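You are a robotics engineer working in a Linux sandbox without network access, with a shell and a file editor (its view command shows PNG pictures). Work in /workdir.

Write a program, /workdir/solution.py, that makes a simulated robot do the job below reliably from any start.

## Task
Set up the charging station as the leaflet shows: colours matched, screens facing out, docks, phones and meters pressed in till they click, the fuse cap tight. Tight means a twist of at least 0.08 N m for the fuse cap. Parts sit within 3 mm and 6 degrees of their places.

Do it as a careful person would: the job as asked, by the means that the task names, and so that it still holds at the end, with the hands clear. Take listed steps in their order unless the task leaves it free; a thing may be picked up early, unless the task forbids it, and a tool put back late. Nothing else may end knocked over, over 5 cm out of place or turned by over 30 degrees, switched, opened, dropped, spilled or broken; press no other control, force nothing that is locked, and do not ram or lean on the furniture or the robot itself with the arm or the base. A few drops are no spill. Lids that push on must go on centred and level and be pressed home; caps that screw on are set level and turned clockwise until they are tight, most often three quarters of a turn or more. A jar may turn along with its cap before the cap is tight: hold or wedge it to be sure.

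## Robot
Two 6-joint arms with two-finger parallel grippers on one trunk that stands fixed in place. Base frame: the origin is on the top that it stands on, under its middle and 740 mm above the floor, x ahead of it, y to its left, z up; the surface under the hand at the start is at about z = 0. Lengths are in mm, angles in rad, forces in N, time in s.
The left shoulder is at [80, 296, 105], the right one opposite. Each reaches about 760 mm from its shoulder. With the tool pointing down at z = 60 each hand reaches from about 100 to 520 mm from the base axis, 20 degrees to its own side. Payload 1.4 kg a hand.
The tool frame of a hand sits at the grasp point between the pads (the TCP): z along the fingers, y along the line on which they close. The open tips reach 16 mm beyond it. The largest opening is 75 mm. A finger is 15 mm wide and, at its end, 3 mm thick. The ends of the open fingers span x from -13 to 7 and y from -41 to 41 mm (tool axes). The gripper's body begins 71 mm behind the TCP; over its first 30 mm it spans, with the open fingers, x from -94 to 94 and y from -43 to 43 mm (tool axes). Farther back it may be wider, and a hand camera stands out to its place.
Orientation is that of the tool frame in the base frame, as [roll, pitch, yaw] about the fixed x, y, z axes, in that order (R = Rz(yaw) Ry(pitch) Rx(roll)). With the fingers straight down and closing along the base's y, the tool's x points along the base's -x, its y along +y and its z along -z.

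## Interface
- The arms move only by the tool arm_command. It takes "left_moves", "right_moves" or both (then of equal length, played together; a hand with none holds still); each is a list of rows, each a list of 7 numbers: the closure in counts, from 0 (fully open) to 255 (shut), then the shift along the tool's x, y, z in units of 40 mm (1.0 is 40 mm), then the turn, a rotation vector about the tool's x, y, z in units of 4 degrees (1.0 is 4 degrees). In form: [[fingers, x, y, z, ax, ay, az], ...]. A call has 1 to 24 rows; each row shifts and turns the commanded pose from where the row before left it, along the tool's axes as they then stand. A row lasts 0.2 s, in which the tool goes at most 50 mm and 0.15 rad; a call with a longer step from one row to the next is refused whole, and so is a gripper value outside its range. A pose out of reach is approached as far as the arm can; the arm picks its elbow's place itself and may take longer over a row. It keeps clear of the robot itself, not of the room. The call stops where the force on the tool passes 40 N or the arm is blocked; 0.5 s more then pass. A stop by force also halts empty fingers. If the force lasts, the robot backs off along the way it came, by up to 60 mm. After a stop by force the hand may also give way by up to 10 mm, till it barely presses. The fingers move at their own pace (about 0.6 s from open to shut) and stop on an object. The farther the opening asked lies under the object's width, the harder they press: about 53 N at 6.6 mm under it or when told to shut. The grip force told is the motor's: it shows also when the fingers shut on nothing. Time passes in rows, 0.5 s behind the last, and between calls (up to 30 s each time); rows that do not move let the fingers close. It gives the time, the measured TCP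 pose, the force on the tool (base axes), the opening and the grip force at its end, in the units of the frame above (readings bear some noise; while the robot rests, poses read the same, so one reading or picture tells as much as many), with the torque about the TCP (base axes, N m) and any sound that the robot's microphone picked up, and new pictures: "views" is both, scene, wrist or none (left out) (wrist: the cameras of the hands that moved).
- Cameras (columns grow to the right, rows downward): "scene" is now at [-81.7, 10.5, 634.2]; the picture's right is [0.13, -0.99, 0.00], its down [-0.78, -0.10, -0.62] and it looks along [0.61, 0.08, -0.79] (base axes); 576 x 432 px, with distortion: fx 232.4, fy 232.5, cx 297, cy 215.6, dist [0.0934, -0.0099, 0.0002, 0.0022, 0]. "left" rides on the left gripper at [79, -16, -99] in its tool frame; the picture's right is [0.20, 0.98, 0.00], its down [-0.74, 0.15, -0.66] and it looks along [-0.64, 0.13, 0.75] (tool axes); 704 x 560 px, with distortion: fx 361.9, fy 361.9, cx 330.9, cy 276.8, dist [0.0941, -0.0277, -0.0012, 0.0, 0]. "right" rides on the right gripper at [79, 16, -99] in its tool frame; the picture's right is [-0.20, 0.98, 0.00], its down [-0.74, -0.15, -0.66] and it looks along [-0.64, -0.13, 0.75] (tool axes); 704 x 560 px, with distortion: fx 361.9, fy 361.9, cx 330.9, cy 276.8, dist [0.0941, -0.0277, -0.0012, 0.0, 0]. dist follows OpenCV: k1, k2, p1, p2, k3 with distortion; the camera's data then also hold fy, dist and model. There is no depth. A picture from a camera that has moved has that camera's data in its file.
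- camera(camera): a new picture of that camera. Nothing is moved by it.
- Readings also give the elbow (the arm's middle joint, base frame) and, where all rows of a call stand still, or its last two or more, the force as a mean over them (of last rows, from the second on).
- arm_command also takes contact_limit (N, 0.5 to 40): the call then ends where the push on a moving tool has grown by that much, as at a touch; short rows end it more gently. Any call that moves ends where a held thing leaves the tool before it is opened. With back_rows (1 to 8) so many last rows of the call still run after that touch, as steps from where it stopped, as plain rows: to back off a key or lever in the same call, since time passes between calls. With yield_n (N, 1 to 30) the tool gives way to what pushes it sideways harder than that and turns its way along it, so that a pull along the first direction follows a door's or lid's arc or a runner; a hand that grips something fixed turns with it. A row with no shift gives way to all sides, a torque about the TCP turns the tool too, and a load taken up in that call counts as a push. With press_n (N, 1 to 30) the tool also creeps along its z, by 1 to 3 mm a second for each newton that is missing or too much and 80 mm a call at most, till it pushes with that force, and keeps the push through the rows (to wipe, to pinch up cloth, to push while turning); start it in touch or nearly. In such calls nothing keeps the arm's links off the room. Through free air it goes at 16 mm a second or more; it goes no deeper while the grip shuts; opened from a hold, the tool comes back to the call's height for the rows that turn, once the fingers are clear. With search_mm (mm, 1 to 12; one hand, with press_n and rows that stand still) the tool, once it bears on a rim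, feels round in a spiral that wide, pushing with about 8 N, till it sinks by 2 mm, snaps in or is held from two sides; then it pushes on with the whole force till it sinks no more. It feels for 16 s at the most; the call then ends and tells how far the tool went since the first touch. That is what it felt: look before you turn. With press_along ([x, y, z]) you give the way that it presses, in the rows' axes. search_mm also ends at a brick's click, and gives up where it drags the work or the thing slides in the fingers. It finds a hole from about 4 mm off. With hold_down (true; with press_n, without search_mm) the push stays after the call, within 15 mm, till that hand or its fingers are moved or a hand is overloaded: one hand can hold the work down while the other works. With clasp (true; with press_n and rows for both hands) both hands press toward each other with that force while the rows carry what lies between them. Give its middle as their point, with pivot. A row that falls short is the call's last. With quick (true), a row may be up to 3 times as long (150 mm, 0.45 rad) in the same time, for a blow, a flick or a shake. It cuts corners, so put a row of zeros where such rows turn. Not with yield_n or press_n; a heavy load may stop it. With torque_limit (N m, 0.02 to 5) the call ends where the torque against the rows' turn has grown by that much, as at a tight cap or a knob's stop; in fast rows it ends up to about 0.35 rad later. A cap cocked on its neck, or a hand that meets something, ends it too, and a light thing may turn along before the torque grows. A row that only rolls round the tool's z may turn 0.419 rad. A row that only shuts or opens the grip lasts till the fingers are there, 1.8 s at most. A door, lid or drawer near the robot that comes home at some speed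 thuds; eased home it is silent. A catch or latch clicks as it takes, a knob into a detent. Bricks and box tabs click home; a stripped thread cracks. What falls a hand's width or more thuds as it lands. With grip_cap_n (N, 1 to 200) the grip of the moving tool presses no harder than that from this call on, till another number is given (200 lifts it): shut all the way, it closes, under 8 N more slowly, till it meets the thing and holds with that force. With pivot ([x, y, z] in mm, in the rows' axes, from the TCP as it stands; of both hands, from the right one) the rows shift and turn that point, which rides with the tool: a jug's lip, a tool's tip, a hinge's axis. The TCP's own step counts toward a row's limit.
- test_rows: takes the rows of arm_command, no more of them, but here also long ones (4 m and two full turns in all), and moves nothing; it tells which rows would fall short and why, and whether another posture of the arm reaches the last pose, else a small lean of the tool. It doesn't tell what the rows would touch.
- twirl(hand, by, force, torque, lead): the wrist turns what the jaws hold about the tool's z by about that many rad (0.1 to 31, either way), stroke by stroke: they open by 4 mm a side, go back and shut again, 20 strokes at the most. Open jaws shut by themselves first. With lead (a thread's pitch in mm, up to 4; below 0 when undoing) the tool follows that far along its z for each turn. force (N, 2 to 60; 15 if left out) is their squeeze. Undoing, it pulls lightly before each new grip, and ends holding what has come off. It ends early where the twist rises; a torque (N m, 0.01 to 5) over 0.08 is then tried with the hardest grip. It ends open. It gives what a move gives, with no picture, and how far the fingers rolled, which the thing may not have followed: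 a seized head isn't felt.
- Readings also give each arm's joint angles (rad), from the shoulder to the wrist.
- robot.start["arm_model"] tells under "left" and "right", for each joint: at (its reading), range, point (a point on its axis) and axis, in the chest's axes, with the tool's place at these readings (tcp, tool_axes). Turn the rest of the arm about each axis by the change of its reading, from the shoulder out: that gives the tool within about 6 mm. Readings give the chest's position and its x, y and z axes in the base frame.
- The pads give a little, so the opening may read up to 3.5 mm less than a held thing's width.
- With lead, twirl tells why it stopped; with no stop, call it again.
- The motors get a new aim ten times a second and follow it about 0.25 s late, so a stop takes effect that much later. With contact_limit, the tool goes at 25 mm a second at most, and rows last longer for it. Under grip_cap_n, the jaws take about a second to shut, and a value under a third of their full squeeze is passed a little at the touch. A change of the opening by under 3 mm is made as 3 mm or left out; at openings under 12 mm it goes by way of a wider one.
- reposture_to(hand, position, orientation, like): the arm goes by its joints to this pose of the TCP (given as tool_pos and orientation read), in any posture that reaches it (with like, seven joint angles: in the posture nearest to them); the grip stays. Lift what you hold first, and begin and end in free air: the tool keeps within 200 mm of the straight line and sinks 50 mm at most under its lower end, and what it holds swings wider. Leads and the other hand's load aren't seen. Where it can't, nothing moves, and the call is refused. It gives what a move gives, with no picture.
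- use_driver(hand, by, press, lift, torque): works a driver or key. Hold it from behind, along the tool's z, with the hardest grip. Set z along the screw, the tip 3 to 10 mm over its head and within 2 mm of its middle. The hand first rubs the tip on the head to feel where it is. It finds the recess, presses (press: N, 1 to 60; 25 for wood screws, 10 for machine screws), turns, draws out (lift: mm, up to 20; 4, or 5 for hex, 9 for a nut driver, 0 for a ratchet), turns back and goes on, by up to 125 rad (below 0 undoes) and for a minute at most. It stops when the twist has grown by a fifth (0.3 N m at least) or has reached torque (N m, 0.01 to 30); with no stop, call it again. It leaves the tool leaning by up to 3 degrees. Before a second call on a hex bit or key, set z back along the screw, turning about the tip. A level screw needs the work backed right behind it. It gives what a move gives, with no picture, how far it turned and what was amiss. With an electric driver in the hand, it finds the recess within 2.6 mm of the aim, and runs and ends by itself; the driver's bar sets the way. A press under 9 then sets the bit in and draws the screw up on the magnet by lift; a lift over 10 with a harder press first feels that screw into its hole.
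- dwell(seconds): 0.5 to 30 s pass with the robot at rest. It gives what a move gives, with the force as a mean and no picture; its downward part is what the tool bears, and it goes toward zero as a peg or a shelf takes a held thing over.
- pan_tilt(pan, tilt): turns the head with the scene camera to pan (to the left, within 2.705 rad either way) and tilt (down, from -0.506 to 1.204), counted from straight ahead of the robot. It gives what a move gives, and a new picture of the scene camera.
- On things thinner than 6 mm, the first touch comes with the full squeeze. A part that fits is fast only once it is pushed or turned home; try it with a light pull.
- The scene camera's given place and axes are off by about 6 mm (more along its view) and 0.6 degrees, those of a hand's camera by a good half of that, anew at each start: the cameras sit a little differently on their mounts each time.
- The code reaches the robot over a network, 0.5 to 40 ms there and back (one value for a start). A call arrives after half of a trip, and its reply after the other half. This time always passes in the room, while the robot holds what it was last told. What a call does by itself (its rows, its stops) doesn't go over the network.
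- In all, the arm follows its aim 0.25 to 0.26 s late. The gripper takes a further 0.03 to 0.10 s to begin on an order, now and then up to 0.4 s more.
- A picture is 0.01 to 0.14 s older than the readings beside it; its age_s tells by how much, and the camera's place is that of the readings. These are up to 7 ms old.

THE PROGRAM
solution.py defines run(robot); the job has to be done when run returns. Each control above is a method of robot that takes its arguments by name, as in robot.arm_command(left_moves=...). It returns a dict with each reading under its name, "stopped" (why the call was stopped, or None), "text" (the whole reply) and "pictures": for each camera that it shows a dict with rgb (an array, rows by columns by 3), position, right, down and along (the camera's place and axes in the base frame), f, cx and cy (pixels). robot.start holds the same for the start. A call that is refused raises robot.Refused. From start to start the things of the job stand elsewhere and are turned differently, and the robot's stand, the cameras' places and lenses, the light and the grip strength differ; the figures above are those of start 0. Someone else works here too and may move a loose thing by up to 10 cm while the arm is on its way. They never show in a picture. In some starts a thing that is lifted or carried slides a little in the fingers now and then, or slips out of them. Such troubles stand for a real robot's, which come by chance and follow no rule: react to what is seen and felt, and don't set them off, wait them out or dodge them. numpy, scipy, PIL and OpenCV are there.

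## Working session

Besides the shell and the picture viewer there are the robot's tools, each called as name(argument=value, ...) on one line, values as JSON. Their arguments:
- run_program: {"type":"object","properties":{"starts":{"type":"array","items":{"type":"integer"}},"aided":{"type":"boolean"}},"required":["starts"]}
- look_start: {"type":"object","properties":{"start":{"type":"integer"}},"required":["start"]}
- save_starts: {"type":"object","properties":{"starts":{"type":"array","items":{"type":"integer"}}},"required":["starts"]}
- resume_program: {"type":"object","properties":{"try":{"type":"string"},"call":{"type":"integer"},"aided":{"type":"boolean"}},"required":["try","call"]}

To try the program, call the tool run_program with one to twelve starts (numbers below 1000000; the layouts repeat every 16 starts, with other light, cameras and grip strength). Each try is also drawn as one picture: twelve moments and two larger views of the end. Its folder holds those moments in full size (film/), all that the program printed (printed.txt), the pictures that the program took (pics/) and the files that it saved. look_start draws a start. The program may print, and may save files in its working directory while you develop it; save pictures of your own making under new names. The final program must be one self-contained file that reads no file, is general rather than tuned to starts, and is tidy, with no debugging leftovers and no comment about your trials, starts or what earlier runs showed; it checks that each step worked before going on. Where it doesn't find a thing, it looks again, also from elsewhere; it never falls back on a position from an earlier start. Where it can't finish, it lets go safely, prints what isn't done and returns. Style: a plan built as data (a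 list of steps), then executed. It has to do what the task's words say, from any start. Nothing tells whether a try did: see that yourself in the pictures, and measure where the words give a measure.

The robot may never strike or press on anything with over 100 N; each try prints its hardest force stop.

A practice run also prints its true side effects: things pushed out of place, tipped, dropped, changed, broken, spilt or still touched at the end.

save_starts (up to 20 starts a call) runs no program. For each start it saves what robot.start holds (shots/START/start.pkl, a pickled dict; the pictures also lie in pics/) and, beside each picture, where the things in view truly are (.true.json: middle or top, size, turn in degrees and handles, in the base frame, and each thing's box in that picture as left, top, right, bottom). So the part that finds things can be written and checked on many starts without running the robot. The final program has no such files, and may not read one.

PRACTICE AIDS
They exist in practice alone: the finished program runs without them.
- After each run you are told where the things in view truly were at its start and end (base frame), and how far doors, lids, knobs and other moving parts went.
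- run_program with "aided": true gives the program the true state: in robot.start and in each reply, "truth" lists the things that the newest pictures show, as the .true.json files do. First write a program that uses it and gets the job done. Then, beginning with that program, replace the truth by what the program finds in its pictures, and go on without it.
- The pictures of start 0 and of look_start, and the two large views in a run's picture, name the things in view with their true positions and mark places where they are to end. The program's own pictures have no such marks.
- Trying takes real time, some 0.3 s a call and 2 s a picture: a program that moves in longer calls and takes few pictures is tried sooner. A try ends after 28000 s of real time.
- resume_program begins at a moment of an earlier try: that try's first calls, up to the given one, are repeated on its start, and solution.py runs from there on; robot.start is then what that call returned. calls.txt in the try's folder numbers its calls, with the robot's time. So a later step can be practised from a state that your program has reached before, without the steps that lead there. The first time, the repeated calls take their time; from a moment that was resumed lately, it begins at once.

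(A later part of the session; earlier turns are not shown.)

```bash
cd /workdir && cat src/35_spot.py src/40_chain.py src/45_arm.py
```

```text
# ---------------------------------------------------------------- spotting things in a wide view

BENCH = np.array([[40, -520], [680, 720]])


def colour_maps(view):
    """For each kind of surface, how much each pixel looks like it."""
    if not hasattr(view, "maps"):
        r, g, b = np.log(view.image + 0.03).transpose(2, 0, 1)
        u, v, bright = r - g, b - g, view.image.max(2)
        ramp = lambda x, low, high: np.clip((x - low) / (high - low), 0, 1).astype(np.float32)
        maps = {"red": ramp(u - 0.7 * abs(v), 0.15, 0.45), "yellow": ramp(-v - 2.5 * abs(u - 0.17), 0.15, 0.5),
                "green": ramp(np.minimum(-0.62 * u, -v), 0.07, 0.22), "blue": ramp(np.minimum(v, 0.25 - u), 0.21, 0.38)}
        maps["colour"] = np.max(list(maps.values()), 0)
        maps["dark"] = ramp(-bright, -0.48, -0.3) * (1 - maps["colour"])
        maps["white"] = ramp(bright, 0.4, 0.62) * ramp(-np.hypot(u, v), -0.25, -0.12)
        maps["ground"] = (1 - maps["dark"]) * (1 - maps["colour"])
        view.maps = maps
    return view.maps


def station_sketch():
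    patches = [(HOUSING.solids[0].points, "white"), (box((-43.2, -43), (-183, 147), (-28, -7)).points, "dark")]
    for bay, y in BAYS.items():
        patches += [(box((17, 45), (y - 20, y + 20), 0.1).points, "dark"), (box(7, (y - 27, y + 27), 0.1).points, bay)]
    return patches


def rack_sketch(kind):
    """Coloured patches, the farthest first, that look like a full rack from the robot's side."""
    (a, b, h), feet = RACKS[kind]
    contents = {"phone": [(box(5, 29, (24, 124)), "colour"), (box((-5.2, -5), 24, (24, 117)), None)],
                "rest": [(box(2, 25, (20, 85)), "white")],
                "meter": [(box(6, 12, (12, 62)), "white"), (box((-6.2, -6), 9, (18, 55)), None)]}[kind]
    patches = [(box(a + 14, b + 14, (0, h)).points, "ground"), (box(a + 4, b + 4, (0, h + 3)).points, None),
               (box(a, b, (0, h)).points, "dark")]
    return patches + [(solid.points + foot, look) for foot in feet[3::-1] for solid, look in contents]


def match_sketch(view, patches, T, reach):
    """Slides a sketch drawn at T over the picture. Gives the best score and the pose that goes with it."""
    outlines = [view.project(apply(T, points)) for points, _ in patches]
    low = np.floor(np.concatenate(outlines).min(0)).astype(int)
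    size = np.ceil(np.concatenate(outlines).max(0)).astype(int) - low + 1
    if size.max() > 1.2 * view.size.max():
        return 0.0, T
    looks = sorted({look for _, look in patches if look})
    canvas = np.zeros(size[::-1], np.uint8)
    for outline, (_, look) in zip(outlines, patches):
        hull = cv2.convexHull(np.rint((outline - low) * 8).astype(np.int32))
        cv2.fillConvexPoly(canvas, hull, looks.index(look) + 1 if look else 0, shift=3)
    window = np.float32([[1, 0, reach - low[0]], [0, 1, reach - low[1]]])
    score = np.zeros((2 * reach + 1, 2 * reach + 1))
    for k, look in enumerate(looks):
        mask = (canvas == k + 1).astype(np.float32)
        area = cv2.warpAffine(colour_maps(view)[look], window, tuple(size + 2 * reach), flags=cv2.INTER_NEAREST)
        score += np.log(0.05 + cv2.matchTemplate(area, mask, cv2.TM_CCORR).clip(0) / max(mask.sum(), 1)) / len(looks)
    _, best, _, at = cv2.minMaxLoc(score)
    return np.exp(best), pose(view.on_level(view.project(T[:3, 3]) + at - reach, T[2, 3])[0], T[:3, :3])


def spot_sketch(view, patches, level, yaws, around=None):
    """The best few poses of a sketch anywhere on the bench, or near a point, the best first."""
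    cell = int(view.focus[0] / 6)
    uv = np.mgrid[cell // 2:view.size[0]:cell, cell // 2:view.size[1]:cell].reshape(2, -1).T
    spots = view.on_level(uv, level)
    spots = spots[((spots[:, :2] > BENCH[0] + (60, 0)) & (spots[:, :2] < BENCH[1] - (90, 0))).all(1)]
    if around is not None:
        spots = spots[norm(spots[:, :2] - around[:2]) < 220]
    tries, found = [match_sketch(view, patches, flat_pose(*spot, yaw), cell // 2 + 3)
                    for spot in spots for yaw in np.radians(yaws)], []
    while tries and len(found) < 4:
        best = max(tries, key=lambda t: t[0])
        tries = [t for t in tries if norm(t[1][:3, 3] - best[1][:3, 3]) > 30]
        for turn in (0.16, 0.08, 0.04):
            best = max((match_sketch(view, patches, best[1] @ pose(R=rot(Z, k * turn)), 5) for k in (-1, 0, 1)), key=lambda t: t[0])
        found.append(best)
    return [T for score, T in sorted(found, key=lambda t: -t[0]) if score > 0.3 and T[0, 3] > BENCH[0, 0] + 90]


def spot_blobs(view, look, size, level, known):
    """Places of patches of one look that suit a thing of this size, with scores. known: (points, margin) to leave out."""
    mask = (colour_maps(view)[look] > 0.5).astype(np.uint8)
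    for points, margin in known:
        inside = apply(inv(view.T), points)[:, 2] > 10
        if inside.sum() > 2:
            hull = cv2.convexHull(np.rint(view.project(points[inside])).astype(np.int32))
            cv2.fillConvexPoly(mask, hull, 0)
            cv2.polylines(mask, [hull], True, 0, max(1, int(2 * margin * view.focus[0] / norm(points.mean(0) - view.T[:3, 3]))))
    _, _, stats, middles = cv2.connectedComponentsWithStats(cv2.morphologyEx(mask, cv2.MORPH_OPEN, np.ones((2, 2))))
    found = []
    for (_, _, wide, high, area), uv in zip(stats[1:], middles[1:]):
        spot = view.on_level(uv, level)[0]
        depth = apply(inv(view.T), spot)[2]
        share = area * (depth / view.focus[0] / size) ** 2 * depth / norm(spot - view.T[:3, 3])
        if (spot[:2] > BENCH[0]).all() and (spot[:2] < BENCH[1]).all() and 0.04 < share < 2.5:
            found.append((np.exp(-abs(np.log(share))) * min(1, area / max(wide, high) ** 2 / 0.5), spot))
    return sorted(found, key=lambda f: -f[0])

# ---------------------------------------------------------------- kinematics

JOINTS = [0, 1, 3, 4, 5, 6]
STRAIGHT = 0.3  # an elbow that is bent less than this does not move smoothly


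class Chain:
    """The six joints of one arm. Every method takes a stack of joint angles or poses."""

    def __init__(self, start, side):
        model = start["arm_model"][side]
        axes, origin = np.array(start["chest axes"]), np.array(start["chest position"])
        self.home, self.range = np.array(model["at"])[JOINTS], np.array(model["range"])[JOINTS]
        self.points = np.array(model["point"])[JOINTS] @ axes + origin
        self.axes = unit(np.array(model["axis"])[JOINTS] @ axes)
        self.tool = pose(np.array(model["tcp"]) @ axes + origin,
                         Rotation.from_matrix((np.array(model["tool_axes"]) @ axes).T).as_matrix())
        p, a = self.points, self.axes
        wrist = p[5] + a[5] * ((p[4] - p[5]) @ a[5])
        self.wrist, self.roll_axis = apply(inv(self.tool), wrist), a[5] @ self.tool[:3, :3]
        self.bearing = np.arctan2(-a[1, 0], a[1, 1])
        self.links = [self.in_plane(v, self.bearing) for v in np.diff([*p[:4], wrist], axis=0)]
        self.bend_axis = self.in_plane(a[4], self.bearing)
        self.handed = np.sign(np.cross(a[1], a[5]) @ a[4])

    @staticmethod
    def in_plane(v, bearing):
        return v[..., 0] * np.cos(bearing) + v[..., 1] * np.sin(bearing) - 1j * v[..., 2]

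    def forward(self, q):
        """The tool's poses, and a point on each joint's axis with that axis."""
        q = np.atleast_2d(q)
        R, shift, points, axes = np.eye(3)[None], np.zeros((1, 3)), [], []
        for p, a, angle in zip(self.points, self.axes, (q - self.home).T):
            at = R @ p + shift
            R = R @ rot(a, angle)
            shift = at - R @ p
            points.append(R @ p + shift)
            axes.append(R @ a)
        T = np.tile(np.eye(4), (len(q), 1, 1))
        T[:, :3, :3], T[:, :3, 3] = R, shift
        return T @ self.tool, np.stack(points, 1), np.stack(axes, 1)

    def jacobian(self, q, at=(0, 0, 0)):
        """Shift of a point of the tool and turn of the tool, in base axes, for each joint."""
        T, points, axes = self.forward(q)
        lever = (T[:, :3, :3] @ np.asarray(at, float) + T[:, :3, 3])[:, None] - points
        return np.concatenate([np.cross(axes, lever), axes], 2).transpose(0, 2, 1)

    def own_weight(self, q):
        """Torque of the arm's weight about each joint, in N m."""
        T, p, axes = self.forward(q)
        on_tool = [T[:, :3, :3] @ v + T[:, :3, 3] for v in (self.wrist, self.wrist * (1, 1, 0.55))]
        masses = zip((1.3, 1.0, 0.45, 0.4, 0.7), [(p[:, 1] + p[:, 2]) / 2, (p[:, 2] + p[:, 3]) / 2, p[:, 4], *on_tool])
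        return sum((np.cross(centre[:, None] - p, -9.81e-3 * kg * Z) * axes).sum(2) * (np.arange(6) <= k + 1)
                   for k, (kg, centre) in enumerate(masses))

    def inverse(self, T):
        """Joint angles, elbow up, and by how much they stay within their ranges (below 0: out of reach)."""
        T = np.reshape(T, (-1, 4, 4))
        R, a = T[:, :3, :3], self.axes
        shoulder, upper, fore, hand = self.links
        wrist = T[:, :3, 3] + R @ self.wrist - self.points[0]
        bearing = np.arctan2(wrist[:, 1], wrist[:, 0])
        across = np.stack([-np.sin(bearing), np.cos(bearing), 0 * bearing], 1)
        pitch = np.angle(self.in_plane(self.handed * np.cross(across, R @ self.roll_axis), bearing) / self.bend_axis)
        span = self.in_plane(wrist, bearing) - hand * np.exp(1j * pitch) - shoulder
        cosine = (abs(span) ** 2 - abs(upper) ** 2 - abs(fore) ** 2) / (2 * abs(upper * fore))
        crook = np.arccos(np.clip(cosine, -1, 1))
        elbow = crook - np.angle(fore / upper)
        lift = np.angle(span / (upper + fore * np.exp(1j * elbow)))
        swing = bearing - self.bearing
        rest = (rot(Z, swing) @ rot(a[1], pitch)).transpose(0, 2, 1) @ R @ self.tool[:3, :3].T
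        v = rest @ a[5]
        bend = np.arctan2(v @ np.cross(a[4], a[5]), v @ a[5])
        v = rot(a[4], -bend) @ rest @ a[4]
        roll = np.arctan2(v @ np.cross(a[5], a[4]), v @ a[4])
        q = self.home + np.stack([swing * a[0, 2], lift, elbow, pitch - lift - elbow, bend, roll], 1)
        q = self.range.mean(1) + wrap(q - self.range.mean(1))
        return q, np.minimum(self.margin(q), 0.4 * (crook - STRAIGHT) + np.minimum(1 - abs(cosine), 0))

    def margin(self, q):
        return np.minimum(q - self.range[:, 0], self.range[:, 1] - q).min(-1)


def tool_axes(yaw, tilt):
    """Fingers down, heading along yaw and tipped forward by tilt (both in degrees)."""
    return rot(Z, np.radians(yaw)) @ rot(Y, -np.radians(tilt)) @ DOWN

# ---------------------------------------------------------------- moving an arm

STIFFNESS = np.array([78, 78, 78, 10, 10, 10.0])
FRICTION = np.array([5.8, 20.5, 13.5, 13.5, 13, 11]) / 1000
SAG = np.array([0, 1, 5, 10, 5, 5]) / 1000
BACKLASH = np.array([3.3, 0.8, 0.4, 1.1, 2.4, 2.1]) / 1000
SHOULDER, WRIST = np.array([[0, 1, 0, 0, 0, 0], [0, 0, 0, 1, 1, 0]])
WIDEST = 75.0
PINCH = np.array([-1.0, 0.0, 6.0])


class Trouble(Exception):
    """Something did not go as planned."""


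class Arm:
    """One arm. q is what its motors read and aim what they were told; errors turn q into the true angles."""

    def __init__(self, robot, side):
        self.robot, self.side, self.chain = robot, side, Chain(robot.start, side)
        self.errors = np.array([np.zeros(6), SAG, BACKLASH, np.zeros(6)])
        self.slack, self.closure, self.sounds = np.zeros(6), 0.0, []
        self.held, self.in_hand, self.width = None, None, None
        self.read(robot.start)
        self.aim = self.q.copy()
        self.gains = View(robot.start["pictures"][side]).gains
        self.nominal_mount = inv(self.chain.forward(self.q)[0][0]) @ View(robot.start["pictures"][side]).T
        self.mount, self.mount_support = self.nominal_mount, 0.5
        self.parked = self.solve(pose((220, 380 if side == "left" else -320, 280), tool_axes(15 * (side == "left"), 45)))[0][0]

    def read(self, reply):
        self.reply = reply
        value = lambda name: np.array(reply[f"{self.side}_{name}"], float)
        q = value("joint angles")[JOINTS]
        told = pose(value("tool_pos"), Rotation.from_euler("xyz", value("orientation")).as_matrix())
        T, noise = self.chain.forward(q)[0][0], np.repeat([0.12, 0.0006], 3)
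        J = self.chain.jacobian(q)[0] / noise[:, None]
        miss = (gap(T, told).reshape(2, 3) @ T[:3, :3].T).ravel() / noise
        self.q = q + np.linalg.solve(J.T @ J + np.eye(6) / 0.0006 ** 2, J.T @ miss)
        self.opening, self.force = float(value("finger_gap")), value("contact_force")

    def error_terms(self, q, slack):
        """What each kind of error (offset, sag, backlash, local rest) is multiplied with."""
        q = np.atleast_2d(q)
        return np.stack([np.ones_like(q), self.chain.own_weight(q), -slack + 0 * q, np.ones_like(q)], 1)

    def true_angles(self, q, slack):
        return q + (self.error_terms(q, slack) * self.errors).sum(1)

    def motor_angles(self, true, slack=0.0):
        return true - (self.error_terms(true, slack) * self.errors).sum(1)

    @property
    def angles(self):
        return self.true_angles(self.q, self.slack)[0]

    @property
    def tool(self):
        return self.chain.forward(self.angles)[0][0]

    @property
    def foot(self):
        """The point that pushes, in the tool frame."""
        return self.in_hand[:3, 3] if self.held else PINCH

    def blinds(self):
        """What hides things from the hand's camera, as (shape, pose in the hand, margin)."""
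        hand = [(finger_shape(round(self.opening)) + PALM, np.eye(4), 1.5)]
        return hand + [(self.held.shape, self.in_hand, 1.5)] if self.held else hand

    def solve(self, T):
        """True joint angles for tool poses, and how far their motors stay from the ends of their ranges."""
        true, margin = self.chain.inverse(T)
        return true, np.minimum(margin + 0.02, self.chain.margin(true - self.errors[0]))

    def send(self, aims, opening=None, look=False, **options):
        """Plays one row for each of the aims. Gives why the arm was stopped, if it was."""
        if opening is not None:
            self.closure = float(np.clip(255 * (1 - opening / WIDEST), 0, 255))
        aims = np.clip(aims, self.chain.range[:, 0] + 0.004, self.chain.range[:, 1] - 0.004)
        for first in range(0, len(aims), 24):
            part = aims[first:first + 24]
            poses = self.chain.forward(np.r_[[self.aim], part])[0]
            rows = [[self.closure, *(gap(A, B) / np.repeat([40, np.radians(4)], 3)).tolist()]
                    for A, B in zip(poses, poses[1:])]
            views = "wrist" if look and first + 24 >= len(aims) else "none"
            before = self.q
            self.take(self.robot.arm_command(**{self.side + "_moves": rows}, views=views, **options))
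            stopped = self.reply["stopped"] or ("out of reach" if "out of reach" in self.reply["text"] else None)
            self.track_slack(before, [] if stopped else part)
            self.aim = self.q.copy() if stopped else part[-1]
            if self.has_lost():
                raise Trouble(f"the {self.held.name} slipped out of the hand")
            if stopped:
                return stopped
        return None

    def has_lost(self):
        return self.held is not None and self.opening < self.width - 3.5

    def track_slack(self, start, aims):
        """Notes on which side of its backlash each joint lies, from how far it has gone since it last turned round."""
        at, way = start, np.zeros(6)
        for aim in aims:
            dragged = np.clip(at, aim - FRICTION, aim + FRICTION)
            back = (dragged - at) * way < 0
            self.slack = np.clip(self.slack + back * (at - start) / BACKLASH, -1, 1)
            start, way, at = np.where(back, at, start), np.where(dragged == at, way, dragged - at), dragged
        self.slack = np.clip(self.slack + (self.q - start) / np.maximum(BACKLASH, 0.0015), -1, 1)

    def take(self, reply):
        self.read(reply)
        self.sounds += [line for line in reply["text"].lower().splitlines() if line.startswith("heard")]

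    def rows(self, path, pace=1.0):
        """Aims along a path of aims, at a share of full speed, starting and ending gently."""
        path = np.asarray(path)
        pieces = np.maximum(np.ceil(abs(np.diff(path, axis=0)).max(1) / 0.03).astype(int), 1)
        path = np.concatenate([np.linspace(a, b, n, endpoint=False) for a, b, n in zip(path, path[1:], pieces)] + [path[-1:]])
        T = self.chain.forward(path)[0]
        turn = Rotation.from_matrix(T[:-1, :3, :3].transpose(0, 2, 1) @ T[1:, :3, :3]).magnitude()
        cost = np.max([norm(np.diff(T[:, :3, 3], axis=0)) / 45, turn / 0.135, abs(np.diff(path, axis=0)).max(1) / 0.2], 0)
        cost = np.r_[0, np.cumsum(cost + 1e-9)]
        for count in itertools.count(1):
            speeds = np.minimum(pace, np.minimum(0.4 * np.arange(1, count + 1), 0.12 * 2.2 ** np.arange(count)[::-1].clip(0, 9)))
            if speeds.sum() >= cost[-1]:
                marks = np.cumsum(speeds) / speeds.sum() * cost[-1]
                return np.stack([np.interp(marks, cost, column) for column in path.T], 1)

    def lead(self, path):
        """Aims for true joint angles: each motor that has to move leads by what friction takes."""
        way, trail, aims = np.zeros(6), self.angles, []
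        for true, motor in zip(path, self.motor_angles(path)):
            moves = abs(true - trail) > 0.0012
            way, trail = np.where(moves, np.sign(true - trail), way), np.where(moves, true, trail)
            aims.append(np.where(way, motor + way * (FRICTION + self.errors[2]), self.q))
        return np.array(aims)

    def play(self, aims, rest=1, **options):
        """Sends aims, splitting steps that are too long."""
        T = self.chain.forward(np.r_[[self.aim], aims])[0]
        steps = [gap(A, B) for A, B in zip(T, T[1:])]
        counts = [int(max(norm(d[:3]) / 48, norm(d[3:]) / 0.143)) + 1 for d in steps]
        aims = np.concatenate([np.linspace(a, b, n + 1)[1:] for a, b, n in zip([self.aim, *aims], aims, counts)])
        return self.send(np.r_[aims, np.tile(aims[-1], (rest, 1))], **options)

    def follow(self, path, pace=1.0, **options):
        """Moves through true joint angles."""
        return self.play(self.lead(self.rows(np.r_[[self.angles], np.reshape(path, (-1, 6))], 0.85 * pace)), **options)

    def line(self, goal):
        """Joint angles along the straight way of the tool to a pose."""
        here = self.tool
        count = int(max(norm(gap(here, goal)[:3]) / 12, norm(gap(here, goal)[3:]) / 0.1)) + 1
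        return self.solve([between(here, goal, (k + 1) / count) for k in range(count)])[0]

    def reach(self, goal, within=1.5):
        """Goes slowly to a nearby pose, and once more if the pinch is not there."""
        for _ in range(2):
            if self.follow(self.line(goal), 0.2) or norm(apply(goal, PINCH) - apply(self.tool, PINCH)) < within:
                break

    def sight(self, point):
        """The turns of the shoulder and of two wrist joints that bring the foot to a point."""
        J = self.chain.jacobian(self.angles, self.foot)[0, :3] * (SHOULDER + WRIST)
        return np.linalg.pinv(J) @ (point - apply(self.tool, self.foot))

    def steer(self, point):
        """Turns the wrist until the shoulder alone can lower the foot on to a point."""
        for _ in range(6):
            turn = self.sight(point) * WRIST
            way = np.sign(turn) * (abs(turn) > 0.003)
            if not way.any():
                return
            lag = np.clip((self.aim - self.q) * way, FRICTION, 1.6 * FRICTION)
            self.send([self.q + way * (abs(turn) + lag + BACKLASH * (1 - way * self.slack))] * 2)

    def lower(self, point, beyond, **options):
        """Lowers the foot by the shoulder alone, while friction holds the other joints."""
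        turn = self.sight(point - beyond * Z) * SHOULDER
        return self.send([self.q + share * turn + FRICTION * SHOULDER for share in (0.4, 0.7, 1, 1)], **options)

    def press(self, true, forces, **options):
        """Aims at joint angles and, beyond them, as far as makes the foot push with each of the forces in turn."""
        torques = np.reshape(forces, (-1, 3)) @ self.chain.jacobian(true, self.foot)[0, :3] / 1000
        bends = (1 / STIFFNESS + self.errors[1]) * torques + np.tanh(torques / (2 * FRICTION * STIFFNESS)) * FRICTION
        return self.play(self.motor_angles(true) + bends, **options)

    def set_fingers(self, opening, **options):
        return self.send([self.aim], opening, **options)

    def settle(self):
        """Aims the motors where they stand. That ends any push, and the drift that the rows gather."""
        self.aim = self.q.copy()
        T = self.chain.forward(self.aim)[0][0]
        self.take(self.robot.reposture_to(hand=self.side, position=T[:3, 3].tolist(), like=np.insert(self.aim, 2, 0).tolist(),
                                          orientation=Rotation.from_matrix(T[:3, :3]).as_euler("xyz").tolist()))
```

```bash
cd /workdir && cat src/50_survey.py src/55_room.py src/60_route.py
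```

```text
# ---------------------------------------------------------------- calibration

ERROR_DOUBT = np.array([[45, 40, 30, 45, 45, 70], [0.1, 1.5, 2.5, 6, 6, 3], [1.2, 1, 1, 1.2, 1.2, 1.2], [2.5, 2, 2.5, 4, 4, 4]]) / 1000
HEAD_DOUBT, HEAD_TURN = spread((5, 5, 9), 0.6), spread(1.0, 0.15)


class Survey:
    """A Kalman filter over the errors of both arms and of the head camera, and over the poses of all things."""

    def __init__(self, arms, things):
        self.arms, self.things, self.head = arms, things, np.zeros(6)
        self.cov = block_diag(*map(self.first_doubt, arms), HEAD_DOUBT, np.zeros((6 * len(things),) * 2))
        sizes = [ERROR_DOUBT.size] * len(arms) + [6] * (len(things) + 1)
        self.slot = {key: np.arange(end - size, end) for key, size, end in zip([*arms, None, *things], sizes, np.cumsum(sizes))}
        self.last = {arm: arm.q for arm in arms}

    @staticmethod
    def first_doubt(arm):
        """The joints may be far off, but in such a way that the fingertips are not."""
        cov = np.diag(ERROR_DOUBT.ravel() ** 2)
        H = np.tile(arm.chain.jacobian(arm.q)[0, :3], 4) * arm.error_terms(arm.q, 0.0).ravel()
        return cov - cov @ H.T @ np.linalg.solve(H @ cov @ H.T + 7 ** 2 * np.eye(3), H @ cov)

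    def put(self, thing, T, cov, on=None):
        """Starts afresh with a thing at T, give or take cov. It shares the doubt of what it stands on."""
        own, base = self.slot[thing], self.slot[on]
        A = carry_over(inv(on.T) @ T) if on else np.zeros((6, 6))
        shared = A @ self.cov[base]
        self.cov[own], self.cov[:, own] = shared, shared.T
        self.cov[np.ix_(own, own)] = shared[:, base] @ A.T + cov
        thing.T = T

    def view(self, picture, arm=None):
        """A view from the head or an arm as it stands. The arm's local error fades with the way that it has gone."""
        view = View(picture, arm.gains if arm else None)
        view.arm = arm
        if arm:
            local, keep = self.slot[arm][-6:], (0.6 if arm.held else 0.93) * np.exp(-norm(arm.q - self.last[arm]) / 0.6)
            self.cov[local] *= keep
            self.cov[:, local] *= keep
            self.cov[local, local] += (1 - keep ** 2) * ERROR_DOUBT[-1] ** 2
            arm.errors[-1] *= keep
            view.q, view.terms, self.last[arm] = arm.q, arm.error_terms(arm.q, arm.slack)[0], arm.q
        else:
            self.cov[np.ix_(self.slot[None], self.slot[None])] += HEAD_TURN
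        self.locate(view)
        return view

    def locate(self, view):
        """Sets the view's pose, and how it moves with each of its errors."""
        arm = view.arm
        if not arm:
            view.T, view.slopes = view.read @ step(self.head), np.eye(6)
            return
        true = view.q + (view.terms * arm.errors).sum(0)
        tool = arm.chain.forward(true)[0][0]
        view.T = tool @ arm.mount
        J = block_diag(view.T[:3, :3].T, view.T[:3, :3].T) @ arm.chain.jacobian(true, arm.mount[:3, 3])[0]
        view.slopes = np.tile(J, 4) * view.terms.ravel()
        view.blinds = [(shape, tool @ T, grow) for shape, T, grow in arm.blinds()]

    def slopes(self, view, thing):
        """How the pose that a thing has in a view changes with the unknowns."""
        H = np.zeros((6, len(self.cov)))
        H[:, self.slot[view.arm]] = -carry_over(inv(view.T) @ thing.T) @ view.slopes
        H[:, self.slot[thing]] = np.eye(6)
        return H

    def doubt(self, view, thing):
        H = self.slopes(view, thing)
        return H @ self.cov @ H.T

    def sway(self, thing, against):
        """The doubt in mm of a thing's place on the bench, measured from another."""
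        H = np.c_[np.eye(6), -carry_over(inv(against.T) @ thing.T)][:2]
        both = np.r_[self.slot[thing], self.slot[against]]
        return np.sqrt(abs(np.trace(H @ self.cov[np.ix_(both, both)] @ H.T)))

    def learn(self, view, thing, fit):
        weight = np.linalg.solve(np.eye(6) + fit.info @ thing.roughness, fit.info)
        seen, done = inv(view.T) @ fit.T, np.zeros(len(self.cov))
        for _ in range(3):
            H = self.slopes(view, thing)
            gain = self.cov @ H.T @ np.linalg.solve(np.eye(6) + weight @ H @ self.cov @ H.T, weight)
            change = gain @ (gap(thing.T, view.T @ seen) + H @ done) - done
            done += change
            self.head = self.head + change[self.slot[None]]
            for arm in self.arms:
                arm.errors = arm.errors + change[self.slot[arm]].reshape(-1, 6)
            for other in self.things:
                other.T = None if other.T is None else other.T @ step(change[self.slot[other]])
            self.locate(view)
        self.cov -= gain @ H @ self.cov
        self.cov = (self.cov + self.cov.T) / 2

# ---------------------------------------------------------------- things, seats and free space

FREE = 14.0


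def block(x, y, z, T=np.eye(4)):
    """A box between the given bounds, as the pose of its middle and its half sizes."""
    low, high = np.array([x, y, z], float).T
    return T @ pose((low + high) / 2), (high - low) / 2


def depth_in(P, T, half):
    """How far points lie outside a box (below 0: inside)."""
    d = abs((P - T[:3, 3].astype(P.dtype)) @ T[:3, :3].astype(P.dtype)) - half.astype(P.dtype)
    out = np.maximum(d, 0)
    return np.sqrt(np.einsum("...k,...k", out, out)) + np.minimum(np.maximum(np.maximum(d[..., 0], d[..., 1]), d[..., 2]), 0)


def skin(T, half, spacing, radius=0.0):
    """Balls (x, y, z, radius) over the surface of a box."""
    grid = np.array(list(itertools.product(*[np.linspace(-1, 1, int(2 * h / spacing) + 2) for h in half])))
    P = apply(T, grid[abs(grid).max(1) == 1] * half)
    return np.c_[P, np.full(len(P), radius)]


@functools.lru_cache
def hand_balls(side, opening):
    """Groups of balls that cover a hand: each finger, the body and the camera."""
    finger = []
    for z in np.arange(16, -60, -4.5):
        far = np.interp(-z, (-16, 10.2, 48, 60), (-7, -25, -49, -57))
        thick, spare = np.interp(-z, (-16, 10.2, 48, 60), (3, 7.5, 23, 26)), np.interp(-z, (0, 60), (0, 2))
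        finger += [(x, thick + opening / 2, z, spare) for x in np.linspace(far, 7, int((7 - far) / 7) + 2)]
        finger += [(x, opening / 2, z, 0) for x in (far, 7)]
    body = skin(*block((-89, 3), (-38, 38), (-100, -68)), 13, 9)
    camera = np.array([87, -16 if side == "left" else 16, -108, 26.0])
    stalk = np.linspace((-20, 0, -130, 15), camera - (0, 0, 0, 11), 7)
    motor = [(-44, 0, z, 42) for z in (-115, -140, -166)]
    return [np.array(finger), np.array(finger) * (1, -1, 1, 1), body, np.r_[[camera], stalk, motor]]


class Thing:
    """Anything on the bench. T is its pose (None while its place is unknown) and seat what it stands in."""

    def __init__(self, name, kind, shape):
        self.name, self.kind, self.shape = name, kind, shape
        self.T = self.seat = None
        self.blocks = [block(*np.c_[solid.points.min(0), solid.points.max(0)]) for solid in shape.solids]
        if kind == "leaflet":
            self.blocks = [block((-3, 60), (-218, 218), (0, 306), pose(R=rot(Y, np.radians(31.8))))]
        self.corners = np.concatenate([solid.points for solid in shape.solids])
        self.middle = (self.corners.min(0) + self.corners.max(0)) / 2
        self.radius = norm(self.corners - self.middle).max()
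        self.balls = np.concatenate([skin(T, half, self.radius / 8 + 2) for T, half in self.blocks])
        self.roughness = spread(0.1, 0.06) if kind == "station" else spread(0.3, np.degrees(0.3 / self.radius))


class Seat:
    """A place for a part on a base thing (None: the bench). The hand sets the part in by depth; let go, it sinks by drop.

    The way in is narrow from the height mouth down.
    """

    def __init__(self, base, offset, depth=0.0, play=spread((1.5, 1.5, 0.5), (1, 1, 3)), clicks=False, drop=0.0, mouth=None):
        self.base, self.offset, self.depth, self.play, self.clicks, self.drop = base, offset, depth, play, clicks, drop
        self.mouth = mouth or depth

    @property
    def T(self):
        return self.base.T @ self.offset if self.base else self.offset

    def but(self, **changes):
        other = copy.copy(self)
        vars(other).update(changes)
        return other

    def turned(self, yaw):
        return self.but(offset=self.offset @ pose(R=rot(Z, yaw)))

    def same(self, other):
        return other is not None and other.base is self.base and norm(other.offset[:3, 3] - self.offset[:3, 3]) < 1


class Room:
    """What an arm has to keep off. The fixed parts are given from the station, which stands among them."""

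    AROUND_STATION = [block((-900, 900), (-900, 900), (-200, -STATION_TOP + MAT)),
                      block((330, 500), (-900, 900), (-50, 900)), block((-900, 500), (-800, -630), (-50, 900)),
                      block((-250, 330), (520, 900), (-50, 70)), block((130, 330), (500, 900), (-50, 230)),
                      block((5, 35), (-218, 182), (-40, -26))]
    AROUND_ROBOT = [block((-130, 55), (-50, 50), (0, 700)), block((10, 105), (255, 345), (0, 140)),
                    block((10, 105), (-345, -255), (0, 140))]

    def __init__(self, arm, others, things, survey):
        self.arm, station = arm, things[0]
        self.blocks = [(None, station.T @ T, half) for T, half in self.AROUND_STATION]
        self.blocks += [(None, T, half) for T, half in self.AROUND_ROBOT]
        self.blocks += [(None, *block((-100, 115), (-70, 70), (-215, 20), other.tool)) for other in others]
        for thing in things:
            if thing.T is not None:
                grow = np.clip(1.5 * survey.sway(thing, station) - 3, 0, 20) * np.array([1, 1, 0.2])
                self.blocks += [(thing, thing.T @ T, half + grow) for T, half in thing.blocks]

    def with_thing(self, thing, T):
        """The same room with one thing elsewhere."""
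        room = copy.copy(self)
        room.blocks = [b for b in self.blocks if b[0] is not thing] + [(thing, T @ B, half) for B, half in thing.blocks]
        return room

    def distance(self, T, balls, without=(), limit=40.0, floor=True):
        """How far a group of balls, at each of the poses T, stays from everything (up to a limit)."""
        out = np.full(len(T), limit)
        middle = (balls[:, :3].min(0) + balls[:, :3].max(0)) / 2
        centres, size = T[:, :3, :3] @ middle + T[:, :3, 3], (norm(balls[:, :3] - middle) + balls[:, 3]).max()
        P = (balls[:, :3] @ T[:, :3, :3].transpose(0, 2, 1) + T[:, None, :3, 3]).astype(np.float32)
        for thing, place, half in self.blocks[not floor:]:
            if thing is None or thing not in without:
                near = depth_in(centres, place, half) < size + out
                if near.any():
                    out[near] = np.minimum(out[near], (depth_in(P[near], place, half) - balls[:, 3]).min(1))
        return out

    def clearance(self, q, opening, load=None, without=()):
        """How far the arm stays from everything. load: a part and its pose in the hand."""
        T, joints, _ = self.arm.chain.forward(q)
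        without = (*without, load[0]) if load else without
        out = np.min([self.distance(T, balls, without) for balls in hand_balls(self.arm.side, round(opening))], 0)
        links = np.stack([joints[:, 2], (joints[:, 2] + joints[:, 3]) / 2, joints[:, 3], joints[:, 4]], 1)
        out = np.minimum(out, np.min([depth_in(links, place, half) for _, place, half in self.blocks], (0, 2)) - 42)
        return np.minimum(out, self.distance(T @ load[1], load[0].balls, without)) if load else out

    def way_out(self, T, opening, load=None, rise=0.0, least=1.0):
        """Tool poses that lead from T, first straight up by rise, into free air; None where there are none."""
        start = shifted(T, rise * Z)
        if rise:
            q, margin = self.arm.solve([shifted(T, h * Z) for h in np.linspace(0, rise, 4)])
            if margin.min() < 0.01 or self.clearance(q, opening, without=load[:1] if load else ()).min() < least:
                return None
        back = unit((T[:3, 0] - T[:3, 2]) * (1, 1, 0))
        ways = unit([Z, Z + 0.5 * back, -T[:3, 2], Z + 1.2 * back, 0.3 * Z + back])
        lengths = np.arange(0, 130, 6.0)
        q, margin = self.arm.solve([shifted(start, way * length) for way in ways for length in lengths])
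        clear = np.where(margin > 0.01, self.clearance(q, opening, load), -9).reshape(len(ways), -1)
        fine = np.minimum.accumulate(clear, 1) >= np.minimum(least, clear[:, :1] - 0.3)
        cost = np.where(fine & (clear > FREE + 2), lengths + 8 * np.arange(len(ways))[:, None], np.inf)
        way, length = np.unravel_index(cost.argmin(), cost.shape)
        return [start, shifted(start, ways[way] * lengths[length])] if np.isfinite(cost.min()) and clear[0, 0] > least - 3 else None

    def passable(self, a, b, opening, load, least):
        count = int(travel(a, b) / 14) + 2
        return all(self.clearance(np.linspace(a, b, count)[part], opening, load).min() > least
                   for part in (slice(count // 2 % 6, None, 6), slice(None)))

    def path(self, a, b, opening, load=None):
        """Joint angles that lead from a to b through free air, by at most two corners; None where there are none."""
        least = min(FREE, self.clearance([a, b], opening, load).min() - 2)
        if self.passable(a, b, opening, load, least):
            return [b]
        chance, count = np.random.default_rng(0), 260
        T = self.arm.chain.forward(a + (b - a) * chance.uniform(-0.2, 1.2, (count, 1)).clip(0, 1))[0]
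        T[:, :3, 3] += chance.normal((-0.6, 0, 1), 0.9, (count, 3)) * chance.uniform(20, 110, (count, 1))
        q, margin = self.arm.solve(T)
        q = np.r_[q[margin > 0.03], self.arm.parked + chance.normal(0, 0.3, (30, 6))]
        q = q[(self.clearance(q, opening, load) > FREE + 8) & (self.arm.chain.margin(q) > 0.03)]
        q = q[np.argsort(travel(a, q) + travel(q, b))]
        first, last = [], []
        for corner in q[:90]:
            ends = [self.passable(corner, end, opening, load, least) for end in (a, b)]
            if all(ends):
                return [corner, b]
            pairs = [(corner, other) for other in last if ends[0]] + [(other, corner) for other in first if ends[1]]
            for one, two in sorted(pairs, key=lambda pair: travel(*pair))[:3]:
                if self.passable(one, two, opening, load, least):
                    return [one, two, b]
            first, last = first + [corner] * ends[0], last + [corner] * ends[1]
        return None


def travel(a, b):
    """Roughly how far the hand goes between two sets of joint angles, in mm."""
    return norm((b - a) * (450, 420, 380, 260, 200, 130))

# ---------------------------------------------------------------- choosing grips

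# For each kind of part: the points where it is pinched, the best tilt of the hand, and its width
# across y and across x where it may be gripped that way.
HANDLING = {
    "fuse": ([(0, 0, 30)], 25, 6.3, None), "cap": ([(0, 0, 17)], 20, 22, None),
    "rest": ([(0, 0, 68), (0, 0, 54), (0, 0, 42)], 24, 50, None), "dock": ([(-3, 0, 24)], 32, 40, 28),
    "phone": ([(0, 0, 102), (0, 0, 88), (0, 0, 74)], 24, 58, None), "meter": ([(0, 0, 48)], 32, 24, None),
}
ROUND = ("fuse", "cap")
REGRIP = 2.0


class Grip:
    """A way for one arm to hold a part: T is the tool's pose in the part's frame."""

    def __init__(self, arm, T, width, cost):
        self.arm, self.T, self.width, self.cost = arm, T, width, cost
        self.opening = min(width + 11, WIDEST)


def grips_for(kind, arm):
    points, best, wide, deep = HANDLING[kind]
    headings = range(0, 360, 15) if kind in ROUND else range(0, 360, 90 if deep else 180)
    grips = []
    for heading, tilt, (k, point) in itertools.product(headings, range(0, 70, 4), enumerate(points)):
        T = pose(point, tool_axes(heading, tilt)) @ pose(-PINCH)
        width = deep if deep and heading % 180 else wide
        grips.append(Grip(arm, T, width, ((tilt - best) / 25) ** 2 + 0.1 * k + 0.3 * (width != wide)))
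    return grips


def foot_in_sight(grip):
    """Whether the hand's camera sees the foot of a part that is held this way, and what lies just under it."""
    Q = apply(inv(grip.arm.mount) @ inv(grip.T), (0, 0, -8))
    return -Q[1] / Q[2] < 0.68


class Router:
    """Finds the grips, and places for a change of grip, by which a part gets from where it is into a seat."""

    def __init__(self, part, rooms):
        self.part, self.rooms = part, rooms
        self.grips = [grip for arm in rooms for grip in grips_for(part.kind, arm)]
        self.poses = np.array([grip.T for grip in self.grips])

    def reach_costs(self, T, seat):
        """For each grip on the part at T: a cost that grows near the ends of the arm's reach."""
        cost = np.full(len(self.grips), np.inf)
        for arm in self.rooms:
            these = np.array([grip.arm is arm for grip in self.grips])
            tools = T @ self.poses[these]
            raised = tools.copy()
            raised[:, 2, 3] += seat.depth + 15
            margin = np.minimum(arm.solve(tools)[1], arm.solve(raised)[1])
            cost[these] = np.where(margin > 0.04, np.exp(-margin / 0.12), np.inf)
        return cost

    def crowding(self, T, seat, usable):
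        """For each usable grip on the part at T: a cost that grows as the open hand nears other things."""
        cost = np.full(len(self.grips), np.inf)
        for arm, opening in {(grip.arm, grip.opening) for grip in self.grips}:
            these = usable & np.array([grip.arm is arm and grip.opening == opening for grip in self.grips])
            if these.any():
                clear = self.rooms[arm].clearance(arm.solve(T @ self.poses[these])[0], opening, without=[self.part])
                cost[these] = np.where(clear > 1.0, 1.5 * np.exp(-clear / 4), np.inf)
        if seat.base and seat is not self.part.seat:
            cost += [0 if foot_in_sight(grip) else 2.5 for grip in self.grips]
        return cost

    def open_to(self, T, seat, grip):
        """Whether the hand gets to and from the part at T, both empty and loaded."""
        room = self.rooms[grip.arm].with_thing(self.part, T)
        return bool(room.way_out(T @ grip.T, grip.opening)
                    and room.way_out(T @ grip.T, grip.width, (self.part, inv(grip.T)), seat.depth + 5))

    def route(self, goals, stages=(), hops=1):
        """The cost and the legs (grip, seat) of the cheapest way into one of the goal seats."""
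        seats = [self.part.seat, *goals, *stages]
        poses = [self.part.T] + [seat.T for seat in seats[1:]]
        costs = np.array([self.reach_costs(T, seat) for T, seat in zip(poses, seats)])
        own = np.array([grip.cost for grip in self.grips])
        looked, opened = set(), set()
        for _ in range(400):
            cost, legs = self.cheapest(costs, own, len(goals), hops)
            if not np.isfinite(cost):
                break
            visits = [(at, g) for g, *ends in legs for at in ends]
            fresh = [at for at, _ in visits if at not in looked]
            if fresh:
                costs[fresh[0]] += self.crowding(poses[fresh[0]], seats[fresh[0]], np.isfinite(costs[fresh[0]]))
                looked.add(fresh[0])
                continue
            for at, g in visits:
                if (at, g) not in opened and not self.open_to(poses[at], seats[at], self.grips[g]):
                    costs[at, g] = np.inf
                    break
                opened.add((at, g))
            else:
                return cost + REGRIP * (hops - 1), [(self.grips[g], seats[end]) for g, _, end in legs]
        return np.inf, []

    @staticmethod
    def cheapest(costs, own, goals, hops):
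        """The cost and the legs (grip, from, to) of the cheapest way from place 0 to one of the places 1 to goals."""
        so_far, history = np.r_[0, np.full(len(costs) - 1, np.inf)], []
        for _ in range(hops):
            picks = so_far[:, None] + costs + own
            puts = picks.min(0) + costs
            history.append((picks.argmin(0), puts.argmin(1)))
            so_far = puts.min(1)
            at, best = 1 + so_far[1:1 + goals].argmin(), so_far[1:1 + goals].min()
            so_far[:1 + goals] = np.inf
        legs = []
        for origins, grips in history[::-1]:
            legs.insert(0, (grips[at], origins[grips[at]], at))
            at = legs[0][1]
        return best, legs
```

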